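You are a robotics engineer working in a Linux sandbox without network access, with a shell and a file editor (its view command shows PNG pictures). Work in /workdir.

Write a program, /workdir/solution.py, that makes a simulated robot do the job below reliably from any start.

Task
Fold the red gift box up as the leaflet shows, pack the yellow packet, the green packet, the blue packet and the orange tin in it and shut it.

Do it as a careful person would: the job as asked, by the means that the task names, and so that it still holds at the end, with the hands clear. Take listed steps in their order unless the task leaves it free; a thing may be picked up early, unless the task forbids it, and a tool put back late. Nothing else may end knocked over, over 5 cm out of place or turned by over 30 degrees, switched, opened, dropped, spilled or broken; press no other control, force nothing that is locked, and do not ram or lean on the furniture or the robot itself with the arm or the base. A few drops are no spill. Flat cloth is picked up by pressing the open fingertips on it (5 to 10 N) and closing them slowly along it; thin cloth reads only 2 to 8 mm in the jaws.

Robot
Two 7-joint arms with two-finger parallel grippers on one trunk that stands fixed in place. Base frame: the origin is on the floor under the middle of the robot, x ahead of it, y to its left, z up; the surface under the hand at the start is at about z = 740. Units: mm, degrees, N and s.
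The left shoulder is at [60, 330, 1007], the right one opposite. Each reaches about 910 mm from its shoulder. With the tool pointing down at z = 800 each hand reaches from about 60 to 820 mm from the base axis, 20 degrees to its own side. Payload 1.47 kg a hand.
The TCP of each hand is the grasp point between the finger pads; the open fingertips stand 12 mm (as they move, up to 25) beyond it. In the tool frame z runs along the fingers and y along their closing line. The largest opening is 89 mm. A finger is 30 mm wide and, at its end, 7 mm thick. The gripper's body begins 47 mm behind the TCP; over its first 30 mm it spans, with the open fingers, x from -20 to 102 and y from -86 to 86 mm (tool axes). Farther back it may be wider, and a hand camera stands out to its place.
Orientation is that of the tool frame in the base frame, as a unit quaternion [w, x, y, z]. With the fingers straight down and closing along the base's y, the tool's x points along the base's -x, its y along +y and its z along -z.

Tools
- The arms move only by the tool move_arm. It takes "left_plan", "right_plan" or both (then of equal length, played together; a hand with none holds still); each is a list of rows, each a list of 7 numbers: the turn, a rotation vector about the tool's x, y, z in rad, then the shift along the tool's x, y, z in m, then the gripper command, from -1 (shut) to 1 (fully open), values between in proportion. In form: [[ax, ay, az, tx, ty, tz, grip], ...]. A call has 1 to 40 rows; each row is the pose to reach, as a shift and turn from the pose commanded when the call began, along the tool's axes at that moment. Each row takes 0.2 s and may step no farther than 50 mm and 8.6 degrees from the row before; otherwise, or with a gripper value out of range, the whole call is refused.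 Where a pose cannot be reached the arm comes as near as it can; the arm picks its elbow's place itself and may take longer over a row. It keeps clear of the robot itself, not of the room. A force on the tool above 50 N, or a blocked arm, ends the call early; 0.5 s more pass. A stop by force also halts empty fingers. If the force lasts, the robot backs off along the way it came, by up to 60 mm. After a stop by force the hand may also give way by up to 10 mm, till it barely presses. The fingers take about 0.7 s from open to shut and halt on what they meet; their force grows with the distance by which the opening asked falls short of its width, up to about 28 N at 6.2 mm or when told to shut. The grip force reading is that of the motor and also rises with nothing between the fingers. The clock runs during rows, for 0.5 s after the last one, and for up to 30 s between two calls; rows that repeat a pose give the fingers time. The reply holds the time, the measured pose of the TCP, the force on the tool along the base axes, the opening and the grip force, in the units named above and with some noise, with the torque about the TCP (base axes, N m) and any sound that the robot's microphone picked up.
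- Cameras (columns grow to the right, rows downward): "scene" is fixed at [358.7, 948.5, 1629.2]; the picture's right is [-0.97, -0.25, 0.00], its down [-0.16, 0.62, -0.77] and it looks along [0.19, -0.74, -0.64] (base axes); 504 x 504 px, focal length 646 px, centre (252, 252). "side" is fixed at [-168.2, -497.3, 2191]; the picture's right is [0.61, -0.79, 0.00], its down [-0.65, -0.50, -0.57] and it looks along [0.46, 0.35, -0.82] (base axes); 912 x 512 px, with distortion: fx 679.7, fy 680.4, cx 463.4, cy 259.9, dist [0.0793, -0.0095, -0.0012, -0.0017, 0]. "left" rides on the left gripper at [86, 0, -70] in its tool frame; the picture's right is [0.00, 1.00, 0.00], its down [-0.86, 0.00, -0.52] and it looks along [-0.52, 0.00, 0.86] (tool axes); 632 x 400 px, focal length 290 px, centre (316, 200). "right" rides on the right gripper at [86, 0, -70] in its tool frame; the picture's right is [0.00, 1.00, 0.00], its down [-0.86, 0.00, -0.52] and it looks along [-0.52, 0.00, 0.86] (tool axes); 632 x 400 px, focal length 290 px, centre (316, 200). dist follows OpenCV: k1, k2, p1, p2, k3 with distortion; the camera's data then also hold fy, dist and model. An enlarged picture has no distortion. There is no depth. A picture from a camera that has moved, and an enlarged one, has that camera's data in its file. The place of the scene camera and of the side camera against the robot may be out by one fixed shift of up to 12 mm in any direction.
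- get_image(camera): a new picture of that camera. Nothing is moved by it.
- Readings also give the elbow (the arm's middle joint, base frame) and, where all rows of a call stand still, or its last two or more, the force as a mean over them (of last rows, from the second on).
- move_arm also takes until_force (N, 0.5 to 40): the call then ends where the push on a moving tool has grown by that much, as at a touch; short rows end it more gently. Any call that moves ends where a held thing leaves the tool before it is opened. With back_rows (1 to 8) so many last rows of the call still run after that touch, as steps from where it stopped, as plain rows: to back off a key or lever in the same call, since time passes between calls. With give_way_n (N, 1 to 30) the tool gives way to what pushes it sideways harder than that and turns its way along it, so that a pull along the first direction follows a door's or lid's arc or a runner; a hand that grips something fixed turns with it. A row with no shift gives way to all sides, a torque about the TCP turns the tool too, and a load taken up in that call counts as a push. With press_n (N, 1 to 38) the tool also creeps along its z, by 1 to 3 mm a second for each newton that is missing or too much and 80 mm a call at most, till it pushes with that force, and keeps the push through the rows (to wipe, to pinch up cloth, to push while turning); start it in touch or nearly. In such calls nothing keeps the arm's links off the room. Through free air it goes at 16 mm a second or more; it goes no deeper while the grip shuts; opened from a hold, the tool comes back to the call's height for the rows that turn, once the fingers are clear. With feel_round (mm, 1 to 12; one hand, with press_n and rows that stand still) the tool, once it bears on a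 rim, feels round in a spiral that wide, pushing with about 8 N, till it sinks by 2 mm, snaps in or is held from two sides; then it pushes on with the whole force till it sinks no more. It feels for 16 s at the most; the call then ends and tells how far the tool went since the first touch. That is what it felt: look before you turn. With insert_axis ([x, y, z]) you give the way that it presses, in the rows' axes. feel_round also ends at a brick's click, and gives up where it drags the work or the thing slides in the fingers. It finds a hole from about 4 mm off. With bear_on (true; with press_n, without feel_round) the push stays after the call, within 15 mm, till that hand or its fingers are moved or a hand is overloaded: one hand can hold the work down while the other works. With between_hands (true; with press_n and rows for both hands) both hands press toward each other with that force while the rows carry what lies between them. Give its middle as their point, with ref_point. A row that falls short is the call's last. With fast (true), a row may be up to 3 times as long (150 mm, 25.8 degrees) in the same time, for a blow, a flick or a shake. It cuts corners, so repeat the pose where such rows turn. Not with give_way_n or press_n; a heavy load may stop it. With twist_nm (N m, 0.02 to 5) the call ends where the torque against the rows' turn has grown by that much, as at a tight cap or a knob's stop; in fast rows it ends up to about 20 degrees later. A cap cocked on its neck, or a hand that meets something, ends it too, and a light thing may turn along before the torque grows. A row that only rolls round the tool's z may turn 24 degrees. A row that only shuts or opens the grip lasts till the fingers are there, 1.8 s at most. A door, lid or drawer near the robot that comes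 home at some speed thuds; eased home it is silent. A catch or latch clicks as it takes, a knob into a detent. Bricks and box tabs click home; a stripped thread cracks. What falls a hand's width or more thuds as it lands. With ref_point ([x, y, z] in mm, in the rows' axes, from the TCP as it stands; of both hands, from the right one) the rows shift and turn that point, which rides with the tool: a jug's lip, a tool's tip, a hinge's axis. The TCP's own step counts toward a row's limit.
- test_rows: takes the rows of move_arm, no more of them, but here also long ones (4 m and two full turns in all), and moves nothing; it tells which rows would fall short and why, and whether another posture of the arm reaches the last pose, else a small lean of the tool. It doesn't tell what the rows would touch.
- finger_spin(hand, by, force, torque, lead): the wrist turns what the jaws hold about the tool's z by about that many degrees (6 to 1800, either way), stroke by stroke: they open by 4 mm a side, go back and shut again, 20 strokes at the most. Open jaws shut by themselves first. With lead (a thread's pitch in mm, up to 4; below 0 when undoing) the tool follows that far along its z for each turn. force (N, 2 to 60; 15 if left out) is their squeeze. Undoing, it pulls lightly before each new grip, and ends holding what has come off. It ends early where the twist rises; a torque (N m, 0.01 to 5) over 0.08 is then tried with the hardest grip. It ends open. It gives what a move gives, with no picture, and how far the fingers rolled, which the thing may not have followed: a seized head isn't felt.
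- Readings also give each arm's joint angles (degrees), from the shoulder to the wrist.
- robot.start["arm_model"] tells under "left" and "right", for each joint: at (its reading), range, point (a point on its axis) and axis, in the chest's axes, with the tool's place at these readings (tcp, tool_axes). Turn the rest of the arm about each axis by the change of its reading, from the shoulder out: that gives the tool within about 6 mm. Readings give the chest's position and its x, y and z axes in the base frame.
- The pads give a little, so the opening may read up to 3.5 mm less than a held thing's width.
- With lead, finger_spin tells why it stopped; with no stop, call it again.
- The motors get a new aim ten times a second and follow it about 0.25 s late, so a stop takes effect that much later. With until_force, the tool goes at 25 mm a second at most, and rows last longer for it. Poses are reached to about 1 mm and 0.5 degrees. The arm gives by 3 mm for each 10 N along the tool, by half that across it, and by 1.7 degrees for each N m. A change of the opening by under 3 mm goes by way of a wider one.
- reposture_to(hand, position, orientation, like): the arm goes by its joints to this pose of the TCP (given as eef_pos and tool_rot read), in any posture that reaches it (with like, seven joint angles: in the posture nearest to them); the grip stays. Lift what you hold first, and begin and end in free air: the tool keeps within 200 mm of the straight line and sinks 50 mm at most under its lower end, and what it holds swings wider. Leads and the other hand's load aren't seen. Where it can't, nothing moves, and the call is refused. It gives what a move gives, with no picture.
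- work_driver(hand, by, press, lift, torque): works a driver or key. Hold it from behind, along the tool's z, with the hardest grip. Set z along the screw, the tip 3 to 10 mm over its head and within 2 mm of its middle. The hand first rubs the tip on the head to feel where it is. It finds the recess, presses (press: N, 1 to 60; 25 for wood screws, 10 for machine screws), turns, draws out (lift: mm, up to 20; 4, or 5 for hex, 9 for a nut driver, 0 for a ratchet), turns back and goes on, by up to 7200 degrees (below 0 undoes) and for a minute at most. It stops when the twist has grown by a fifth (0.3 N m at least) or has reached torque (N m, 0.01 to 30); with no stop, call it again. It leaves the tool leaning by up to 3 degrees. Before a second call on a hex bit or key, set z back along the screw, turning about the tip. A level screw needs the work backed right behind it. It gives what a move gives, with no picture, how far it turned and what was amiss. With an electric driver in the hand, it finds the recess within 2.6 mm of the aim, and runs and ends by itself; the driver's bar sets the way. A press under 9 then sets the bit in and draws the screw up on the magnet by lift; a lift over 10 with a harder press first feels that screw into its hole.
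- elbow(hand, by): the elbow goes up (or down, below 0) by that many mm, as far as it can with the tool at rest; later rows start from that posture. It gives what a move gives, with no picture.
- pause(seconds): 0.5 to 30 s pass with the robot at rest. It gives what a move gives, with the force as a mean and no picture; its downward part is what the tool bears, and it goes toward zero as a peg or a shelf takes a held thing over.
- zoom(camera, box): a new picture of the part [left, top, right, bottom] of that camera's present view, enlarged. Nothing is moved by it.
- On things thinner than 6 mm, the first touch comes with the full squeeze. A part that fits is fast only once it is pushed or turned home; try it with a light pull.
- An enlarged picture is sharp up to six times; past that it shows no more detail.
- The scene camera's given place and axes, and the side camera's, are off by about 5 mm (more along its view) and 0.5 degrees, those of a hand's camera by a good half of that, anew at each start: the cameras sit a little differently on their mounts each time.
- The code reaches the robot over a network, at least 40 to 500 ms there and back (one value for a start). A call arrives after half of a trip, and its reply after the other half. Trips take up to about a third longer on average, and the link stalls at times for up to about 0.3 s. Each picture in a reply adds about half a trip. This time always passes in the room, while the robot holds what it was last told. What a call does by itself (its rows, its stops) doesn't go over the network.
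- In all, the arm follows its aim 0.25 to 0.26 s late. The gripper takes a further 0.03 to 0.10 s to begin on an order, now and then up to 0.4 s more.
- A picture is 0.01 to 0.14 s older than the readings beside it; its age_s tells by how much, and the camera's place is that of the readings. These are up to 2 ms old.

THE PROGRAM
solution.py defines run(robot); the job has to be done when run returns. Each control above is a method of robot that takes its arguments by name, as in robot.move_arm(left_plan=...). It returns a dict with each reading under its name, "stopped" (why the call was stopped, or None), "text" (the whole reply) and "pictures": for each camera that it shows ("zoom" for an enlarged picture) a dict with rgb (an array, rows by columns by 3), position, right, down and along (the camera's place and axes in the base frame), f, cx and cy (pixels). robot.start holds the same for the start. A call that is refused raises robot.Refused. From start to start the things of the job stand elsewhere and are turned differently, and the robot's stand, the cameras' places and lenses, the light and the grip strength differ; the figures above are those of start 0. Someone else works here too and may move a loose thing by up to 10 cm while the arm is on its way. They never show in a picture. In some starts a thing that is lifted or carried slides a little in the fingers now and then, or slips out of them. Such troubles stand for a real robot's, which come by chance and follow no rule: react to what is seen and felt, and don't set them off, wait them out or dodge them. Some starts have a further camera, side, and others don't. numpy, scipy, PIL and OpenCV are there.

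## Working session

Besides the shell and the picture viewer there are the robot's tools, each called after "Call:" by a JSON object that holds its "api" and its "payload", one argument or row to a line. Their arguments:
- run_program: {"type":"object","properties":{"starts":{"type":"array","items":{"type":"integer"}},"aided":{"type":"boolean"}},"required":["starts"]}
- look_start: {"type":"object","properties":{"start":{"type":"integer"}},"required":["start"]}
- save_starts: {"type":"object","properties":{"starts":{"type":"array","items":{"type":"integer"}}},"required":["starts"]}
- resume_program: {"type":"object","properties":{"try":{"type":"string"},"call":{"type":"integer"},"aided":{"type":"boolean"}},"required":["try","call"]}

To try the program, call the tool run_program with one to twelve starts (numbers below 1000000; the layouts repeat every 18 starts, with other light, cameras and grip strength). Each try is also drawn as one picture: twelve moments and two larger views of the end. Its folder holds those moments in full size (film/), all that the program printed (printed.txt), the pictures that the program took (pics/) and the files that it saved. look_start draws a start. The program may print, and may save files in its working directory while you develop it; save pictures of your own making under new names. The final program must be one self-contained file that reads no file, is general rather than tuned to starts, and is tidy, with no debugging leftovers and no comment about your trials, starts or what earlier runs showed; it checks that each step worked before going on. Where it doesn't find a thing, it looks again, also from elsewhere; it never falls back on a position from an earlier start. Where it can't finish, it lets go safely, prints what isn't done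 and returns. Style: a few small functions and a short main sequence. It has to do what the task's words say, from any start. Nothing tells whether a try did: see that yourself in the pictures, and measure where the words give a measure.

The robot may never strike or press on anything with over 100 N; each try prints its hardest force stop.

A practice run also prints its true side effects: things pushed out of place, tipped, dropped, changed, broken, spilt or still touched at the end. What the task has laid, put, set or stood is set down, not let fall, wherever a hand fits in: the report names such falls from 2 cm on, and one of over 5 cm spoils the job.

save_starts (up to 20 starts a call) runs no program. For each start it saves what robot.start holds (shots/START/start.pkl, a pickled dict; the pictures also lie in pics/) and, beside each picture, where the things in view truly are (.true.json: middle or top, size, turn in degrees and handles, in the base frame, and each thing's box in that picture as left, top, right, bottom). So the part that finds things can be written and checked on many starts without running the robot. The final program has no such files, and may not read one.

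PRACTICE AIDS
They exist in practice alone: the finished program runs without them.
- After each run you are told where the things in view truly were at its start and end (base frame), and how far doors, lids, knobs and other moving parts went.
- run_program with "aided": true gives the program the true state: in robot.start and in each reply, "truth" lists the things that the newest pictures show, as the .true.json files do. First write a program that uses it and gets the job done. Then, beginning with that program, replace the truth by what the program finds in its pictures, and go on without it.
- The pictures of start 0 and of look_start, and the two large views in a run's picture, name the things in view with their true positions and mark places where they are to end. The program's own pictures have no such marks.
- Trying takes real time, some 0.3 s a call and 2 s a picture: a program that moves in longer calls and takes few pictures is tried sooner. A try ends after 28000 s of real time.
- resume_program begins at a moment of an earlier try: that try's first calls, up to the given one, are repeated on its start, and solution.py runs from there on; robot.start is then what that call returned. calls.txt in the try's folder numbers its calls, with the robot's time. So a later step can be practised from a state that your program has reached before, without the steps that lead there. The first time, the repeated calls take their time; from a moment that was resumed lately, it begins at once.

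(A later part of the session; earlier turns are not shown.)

```bash
cd /workdir && cat src/a_arms.py && cat dev/survey.py && cat tools/build.sh
```

```text
"""Folds the red gift box, packs the three packets and the tin in it, and shuts it.

Places are given in the box's frame: origin on the table under the middle of its floor,
X to its right, Y toward its lid, Z up. Lengths are in mm, angles in degrees.
A hand is named by its side, LEFT = -1 or RIGHT = +1, so that steps can be mirrored.
"""
from collections import namedtuple

import cv2
import numpy as np
from scipy.optimize import least_squares
from scipy.spatial.transform import Rotation

TABLE = 740.0
LEFT, RIGHT = -1, 1
HAND = {LEFT: "left", RIGHT: "right"}
EX, EY, EZ = np.eye(3)
GIVE = 0.68  # mm by which the arm yields to each newton


class Failed(Exception):
    """A step did not work."""


# ---------------------------------------------------------------- geometry

def cs(angle):
    return np.cos(np.radians(angle)), np.sin(np.radians(angle))


def spin(axis, angle):
    return Rotation.from_rotvec(np.radians(angle) * np.asarray(axis, float))


def wrap(angle, low=-180):
    return (angle - low) % 360 + low


def to_base(pose, points):
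    """Points of a thing that lies on the table at pose (x, y, turn), in the base frame."""
    return spin(EZ, pose[2]).apply(points) + [pose[0], pose[1], TABLE]


def from_base(pose, points):
    return spin(EZ, -pose[2]).apply(np.asarray(points) - [pose[0], pose[1], TABLE])


def tool(side, yaw, out=0, back=0):
    """Fingers down. Yaw 0, 90, 180, 270: the camera is in front, inside, behind, outside.
    The wrist leans to its own side by out and toward the lid by back."""
    down = Rotation.from_matrix([[0, -1, 0], [-1, 0, 0], [0, 0, -1]])
    return spin([-back, side * out, 0], 1) * spin(EZ, -side * yaw) * down


def jaw_axis(rot, toward):
    axis = rot.apply(EY)
    return axis * np.sign(axis @ toward)


def tip_length(gap):
    """How far the fingertips stand beyond the TCP at this opening."""
    return np.sqrt(55 ** 2 - (gap / 2 - 9) ** 2) - 29.9


# ---------------------------------------------------------------- arms

Way = namedtuple("Way", "tip rot gap", defaults=(None, None, None))
STAY = Way()


class Rig:
    """Both arms, driven by the point between the fingertips in the box's frame."""

    def __init__(self, robot):
        self.robot = robot
        self.reading = dict(robot.start)
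        self.box = np.array([0.0, 0.0, -90.0])
        self.folds = {}
        self.mount = {side: np.zeros(6) for side in HAND}
        self.aim = {side: self.measured(side) for side in HAND}
        self.opening = {side: min(self.gap(side), 89) for side in HAND}
        self.clicks = 0

    def call(self, name, **args):
        reply = getattr(self.robot, name)(**args)
        self.reading.update(reply)
        self.clicks += reply["text"].count("click")
        return reply

    def pause(self, seconds):
        self.call("pause", seconds=seconds)

    def frame(self):
        return spin(EZ, self.box[2])

    def measured(self, side):
        w, x, y, z = self.reading[HAND[side] + "_tool_rot"]
        return np.array(self.reading[HAND[side] + "_eef_pos"]), Rotation.from_quat([x, y, z, w])

    def gap(self, side):
        return self.reading[HAND[side] + "_finger_gap"]

    def force(self, side):
        return self.frame().inv().apply(self.reading[HAND[side] + "_force"])

    def _way(self, position, rot, gap):
        tip = from_base(self.box, position + rot.apply(EZ) * tip_length(gap))
        return Way(tip, self.frame().inv() * rot, gap)

    def _tcp(self, way):
        rot = self.frame() * way.rot
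        return to_base(self.box, way.tip) - rot.apply(EZ) * tip_length(way.gap), rot

    def at(self, side):
        """Where the fingertips are."""
        return self._way(*self.measured(side), self.gap(side))

    def told(self, side):
        """Where the fingertips were last sent."""
        return self._way(*self.aim[side], self.opening[side])

    def _fill(self, way, before):
        tip, rot, gap = (old if new is None else new for new, old in zip(Way(*way), before))
        return Way(np.asarray(tip, float), rot, gap)

    def _steps(self, paths, speed, turn):
        """Cuts the paths into rows of 0.2 s; each row holds a waypoint for every moving hand."""
        here, rows = {side: self.told(side) for side in paths}, []
        for i in range(max(map(len, paths.values()))):
            there = {s: self._fill(path[min(i, len(path) - 1)], here[s]) for s, path in paths.items()}
            turns = {s: (here[s].rot.inv() * there[s].rot).as_rotvec() for s in paths}
            count = int(np.ceil(max(max(np.linalg.norm(there[s].tip - here[s].tip) / speed * 5,
                                        np.degrees(np.linalg.norm(turns[s])) / turn * 5,
                                        abs(there[s].gap - here[s].gap) / 22, 1) for s in paths) - 1e-6))
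            for t in np.arange(1, count + 1) / count:
                rows.append({s: Way(a.tip + t * (there[s].tip - a.tip), a.rot * Rotation.from_rotvec(t * turns[s]),
                                    a.gap + t * (there[s].gap - a.gap)) for s, a in here.items()})
            here = there
        return rows

    def _row(self, side, way):
        (start, start_rot), (position, rot) = self.aim[side], self._tcp(way)
        back = start_rot.inv()
        return [*(back * rot).as_rotvec(), *back.apply(position - start) / 1000, float(np.clip(way.gap / 44.5 - 1, -1, 1))]

    def _settle(self, side, way, reply):
        """Keeps track of the pose that the arm is commanded to."""
        position, rot = self.measured(side)
        load = np.array(self.reading[HAND[side] + "_force"])
        self.aim[side], self.opening[side] = self._tcp(way), way.gap
        astray = np.linalg.norm(position - self.aim[side][0]) > 4.5 and np.linalg.norm(load) < 1.8
        if "now the measured" in (reply["stopped"] or ""):
            self.aim[side] = position, rot
        elif reply["stopped"] or astray or "out of reach" in reply["text"]:
            self.aim[side] = position - 0.6 * load, rot

    def move(self, paths, speed=150, turn=40, **options):
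        """Plays {side: waypoints} together and returns why the move stopped, if it did."""
        rows = self._steps(paths, speed, turn)
        while rows:
            part = rows[:40]
            plans = {HAND[s] + "_plan": [self._row(s, row[s]) for row in part] for s in paths}
            reply = self.call("move_arm", **plans, **options)
            for side in paths:
                self._settle(side, part[-1][side], reply)
            if reply["stopped"]:
                return reply["stopped"]
            rows = rows[40:]
        return None

    def go(self, side, *ways, **options):
        return self.move({side: ways}, **options)

    def travel(self, side, way):
        """Goes through free air to a waypoint and arrives with the elbow up."""
        way = self._fill(way, self.told(side))
        if abs(way.gap - self.opening[side]) > 1:
            self.go(side, Way(gap=way.gap))
        position, rot = self._tcp(way)
        wrist, camera = position - 200 * rot.apply(EZ), rot.apply(EX)
        swing = np.degrees(np.arctan2(330 + side * wrist[1], wrist[0] - 60))
        yaw = wrap(np.degrees(np.arctan2(side * camera[1], -camera[0])), -30)
        x, y, z, w = rot.as_quat()
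        self.call("reposture_to", hand=HAND[side], position=position.tolist(), orientation=[w, x, y, z],
                  like=[swing, 5, 0, 110, 0, 75, swing + yaw - 180])
        self.aim[side] = position, rot

    def picture(self, side):
        return self.call("get_image", camera=HAND[side])["pictures"][HAND[side]]

def run(robot):
    import pickle
    rig=Rig(robot); out=[]
    P=lambda x,y,z:(-y,x,z)
    for yaw,x,z,back in ((0,400,310,10),(180,570,250,-8),(270,520,300,0)):
        for s in HAND:
            rig.travel(s,Way(P(x,80-s*185,z),tool(s,yaw,0,back),89))
        for s in HAND: out.append((s,rig.picture(s)))
        print(yaw,rig.reading['time'],[rig.reading[h+'_joint angles'] for h in HAND.values()])
    r=rig.call('move_arm',left_plan=[[0]*6+[1]]); print(list(r['pictures']),r['text'])
    pickle.dump(out,open('views.pkl','wb'))
#!/bin/sh
cd /workdir; cat src/*.py "$@" > solution.py; python -c "import ast;ast.parse(open('solution.py').read())"
```

```bash
cd /workdir && cat tools/xlib.py && cat tools/u.py
```

```text
import numpy as np
from scipy.spatial.transform import Rotation as R
TABLE=740.0
np.set_printoptions(suppress=True,precision=1)
import builtins
_LOG=open('log.txt','w'); _J=open('j.txt','w')
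def print(*a): builtins.print(*a,file=_LOG,flush=True)
def unit(v):
    v=np.asarray(v,float); return v/np.linalg.norm(v)
def tip_len(gap):
    return -29.9+55*np.sqrt(1-((gap/2-9)/55)**2)
def ori(yaw=0,lean=(0,0)):
    """box-frame orientation; yaw 0: camera toward -Y, jaws along X; lean: degrees by which the wrist leans toward +X,+Y"""
    base=R.from_matrix(np.array([[0,-1,0],[-1,0,0],[0,0,-1]]).T)
    return R.from_rotvec(np.radians([-lean[1],lean[0],0]))*R.from_euler('z',yaw,degrees=True)*base
class Bot:
    def __init__(s,robot):
        s.robot=robot; s.r=robot.start; s.cmd={}; s.gap={}; s.T={}
        for h in ('left','right'):
            s.sync(h); s.gap[h]=float(np.clip(s.r[h+'_finger_gap'],0,89))
            if s.gap[h]<4: s.gap[h]=0
        s.note(s.r); s.cams=dict(robot.start.get('pictures') or {})
        for c in ('scene','side'):
            if c not in s.cams: s.cams[c]=s.pic(c)
        s.setbox()
    def note(s,r):
        s.r={**s.r,**r}; s.seen=set()
        if 'left_eef_pos' in r: builtins.print(*[np.round(v,3).tolist() for v in [r['time']]+[r[h+k] for h in ('left','right') for k in ('_joint angles','_eef_pos','_tool_rot')]],file=_J,flush=True)
        for t in r.get('truth',[]):
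            n=t['name'].replace('red gift box ',''); s.T[n]=t; s.seen.add(n)
    def setbox(s):
        b=s.T['red gift box']; s.O=np.array([b['centre'][0],b['centre'][1],TABLE]); s.B=R.from_euler('z',b['yaw'],degrees=True)
    def meas(s,h):
        q=s.r[h+'_tool_rot']; return np.array(s.r[h+'_eef_pos']),R.from_quat([q[1],q[2],q[3],q[0]])
    def sync(s,h,k=.6):
        p,r=s.meas(h); f=r.inv().apply(s.r[h+'_force'])
        s.cmd[h]=(p-r.apply(f*k),r)
    def tip(s,h,cmd=False):
        p,r=s.cmd[h] if cmd else s.meas(h)
        return s.B.inv().apply(p+r.apply([0,0,tip_len(s.gap[h] if cmd else s.r[h+'_finger_gap'])])-s.O)
    def rot(s,h): return s.B.inv()*s.cmd[h][1]
    def force(s,h): return s.B.inv().apply(s.r[h+'_force'])
    def go(s,left=None,right=None,v=150,w=35,depth=0,**kw):
        """each: list of (tip, rot or None, gap or None) in the box frame"""
        P={h:p for h,p in (('left',left),('right',right)) if p}
        n=max(len(p) for p in P.values())
        cur={h:(s.tip(h,True),s.rot(h),s.gap[h]) for h in P}; out={h:[] for h in P}; ends=[]
        for i in range(n):
            nxt={};k=1
            for h,p in P.items():
                a=cur[h]; q=list(p[min(i,len(p)-1)])+[None,None]
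                b=(a[0] if q[0] is None else np.array(q[0],float),a[1] if q[1] is None else q[1],a[2] if q[2] is None else q[2]); nxt[h]=b
                k=max(k,np.linalg.norm(b[0]-a[0])/(v*.2),np.degrees((a[1].inv()*b[1]).magnitude())/(w*.2),abs(b[2]-a[2])/22)
            k=int(np.ceil(k-1e-6))
            for h in P:
                a,b=cur[h],nxt[h]; rv=(a[1].inv()*b[1]).as_rotvec()
                for j in range(1,k+1):
                    t=j/k; r=s.B*a[1]*R.from_rotvec(rv*t); g=a[2]+(b[2]-a[2])*t
                    out[h].append((s.O+s.B.apply(a[0]+(b[0]-a[0])*t)-r.apply([0,0,tip_len(g)]),r,g))
            cur=nxt; ends.append(len(out[h]))
        N=len(next(iter(out.values())))
        for i in range(0,N,40):
            args={}
            for h in P:
                p0,r0=s.cmd[h]
                args[h+'_plan']=[[*(r0.inv()*r).as_rotvec(),*(r0.inv().apply(p-p0)/1000),float(np.clip(g/44.5-1,-1,1))] for p,r,g in out[h][i:i+40]]
            s.note(s.robot.move_arm(**args,**kw))
            odd=[l for l in s.r['text'].split('\n') if not l.startswith(('time','left_','right_','chest','left joints','right joints','stops so far','truth'))]
            if odd: print('   !',' / '.join(l[:150] for l in odd if 'as much as was asked' not in l) or 'touch')
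            for h in P:
                p,r,g=out[h][i:i+40][-1]; s.gap[h]=g
                if s.r['stopped'] or 'press_n' in kw or 'give_way_n' in kw or any('reach' in l or 'short' in l for l in odd): s.sync(h,0 if 'now the measured' in (s.r['stopped'] or '') else .6)
                else:
                    s.cmd[h]=(p,r); e=np.linalg.norm(s.meas(h)[0]-p)
                    if e>4.5 and np.linalg.norm(s.r[h+'_force'])<1.8: print('   resync',h,s.B.inv().apply(s.meas(h)[0]-p)); s.sync(h)
            if s.r['stopped']:
                if 'left the tool' in s.r['stopped'] and depth<3 and 'until_force' not in kw:
                    rest={h:[P[h][-1]] for h in P}
                    row=int(s.r['stopped'].split()[3])+i
                    k=next((j for j,e in enumerate(ends) if e>=row),n-1)
                    rest={h:P[h][min(k,len(P[h])-1):] for h in P}
                    return s.go(**rest,v=v,w=w,depth=depth+1,**kw)
                break
        return s.r
    def pic(s,c): s.note(s.robot.get_image(camera=c)); return s.r['pictures'][c]
    def zoom(s,c,P,half=70):
        cam=s.cams[c]; d=s.O+s.B.apply(P)-cam['position']; z=d@cam['along']
        u,v=cam['cx']+cam['f']*(d@cam['right'])/z,cam['cy']+cam['f']*(d@cam['down'])/z
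        k=1.78 if c=='side' else 1
        s.note(s.robot.zoom(camera=c,box=[int(u-half*k),int(v-half),int(u+half*k),int(v+half)]))
    def log(s,tag,hands=('left','right')):
        ab=lambda n:''.join(w[0] for w in n.split()).upper()
        f=lambda v:'('+' '.join(f'{x:.1f}' for x in v)+')'
        b=s.T['red gift box']
        print(f"{tag} t={s.r['time']:.0f}",*[f"{h[0]}:{f(s.tip(h))} F{f(s.force(h))} g{s.r[h+'_finger_gap']:.0f}" for h in hands],
          '|',*[f"{ab(n)}={t['now']:.0f}" for n,t in s.T.items() if 'now' in t and n in s.seen and abs(t['now'])>0.6],
          '| box',f(s.B.inv().apply(np.array(b['centre'])-s.O)),b['yaw'],b.get('tilt'))
def camzoom(b,h,P,half):
    p,r=b.meas(h); c=p+r.apply([86,0,-70]); d=b.O+b.B.apply(P)-c
    z=d@r.apply([-.518,0,.855]); u=316+290*(d@r.apply([0,1,0]))/z; v=200+290*(d@r.apply([-.855,0,-.518]))/z
    print('zoom at',round(u),round(v),'dist',round(z))
    u=np.clip(u,half*1.58,632-half*1.58); v=np.clip(v,half,400-half)
    b.note(b.robot.zoom(camera=h,box=[int(u-half*1.58),int(v-half),int(u+half*1.58),int(v+half)]))
import json,pickle,numpy as np,cv2
from PIL import Image
def loadpic(path):
    d=json.load(open(path.replace('.png','.json'))); d['rgb']=np.array(Image.open(path).convert('RGB')); return d
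def project(c,P):
    P=np.asarray(P,float)-np.array(c['position'])
    x=P@np.array(c['right']);y=P@np.array(c['down']);z=P@np.array(c['along'])
    x=x/z;y=y/z
    if c.get('dist') is not None:
        k1,k2,p1,p2,k3=c['dist'];r2=x*x+y*y;k=1+k1*r2+k2*r2*r2+k3*r2**3
        x,y=x*k+2*p1*x*y+p2*(r2+2*x*x),y*k+p1*(r2+2*y*y)+2*p2*x*y
    u=c['cx']+c['f']*x-0.5;v=c['cy']+c.get('fy',c['f'])*y-0.5
    return np.stack([np.where(z>0,u,-1),np.where(z>0,v,-1)],-1)
def ortho(c,ctr,yaw,xr,yr,s,z=743):
    xs=np.arange(xr[0],xr[1],1/s);ys=np.arange(yr[1],yr[0],-1/s)
    X,Y=np.meshgrid(xs,ys);a=np.radians(yaw)
    P=np.stack([ctr[0]+X*np.cos(a)-Y*np.sin(a),ctr[1]+X*np.sin(a)+Y*np.cos(a),0*X+z],-1)
    uv=project(c,P).astype(np.float32)
    return cv2.remap(c['rgb'],uv[...,0],uv[...,1],cv2.INTER_LINEAR)
def truth(i):
    seen={}
    for c in ['left','right','scene','side']:
        try: d=json.load(open(f'/workdir/shots/{i}/pics/000_{c}.true.json'))
        except: continue
        for t in d['things']: seen.setdefault(t['name'],t)
    return seen
```

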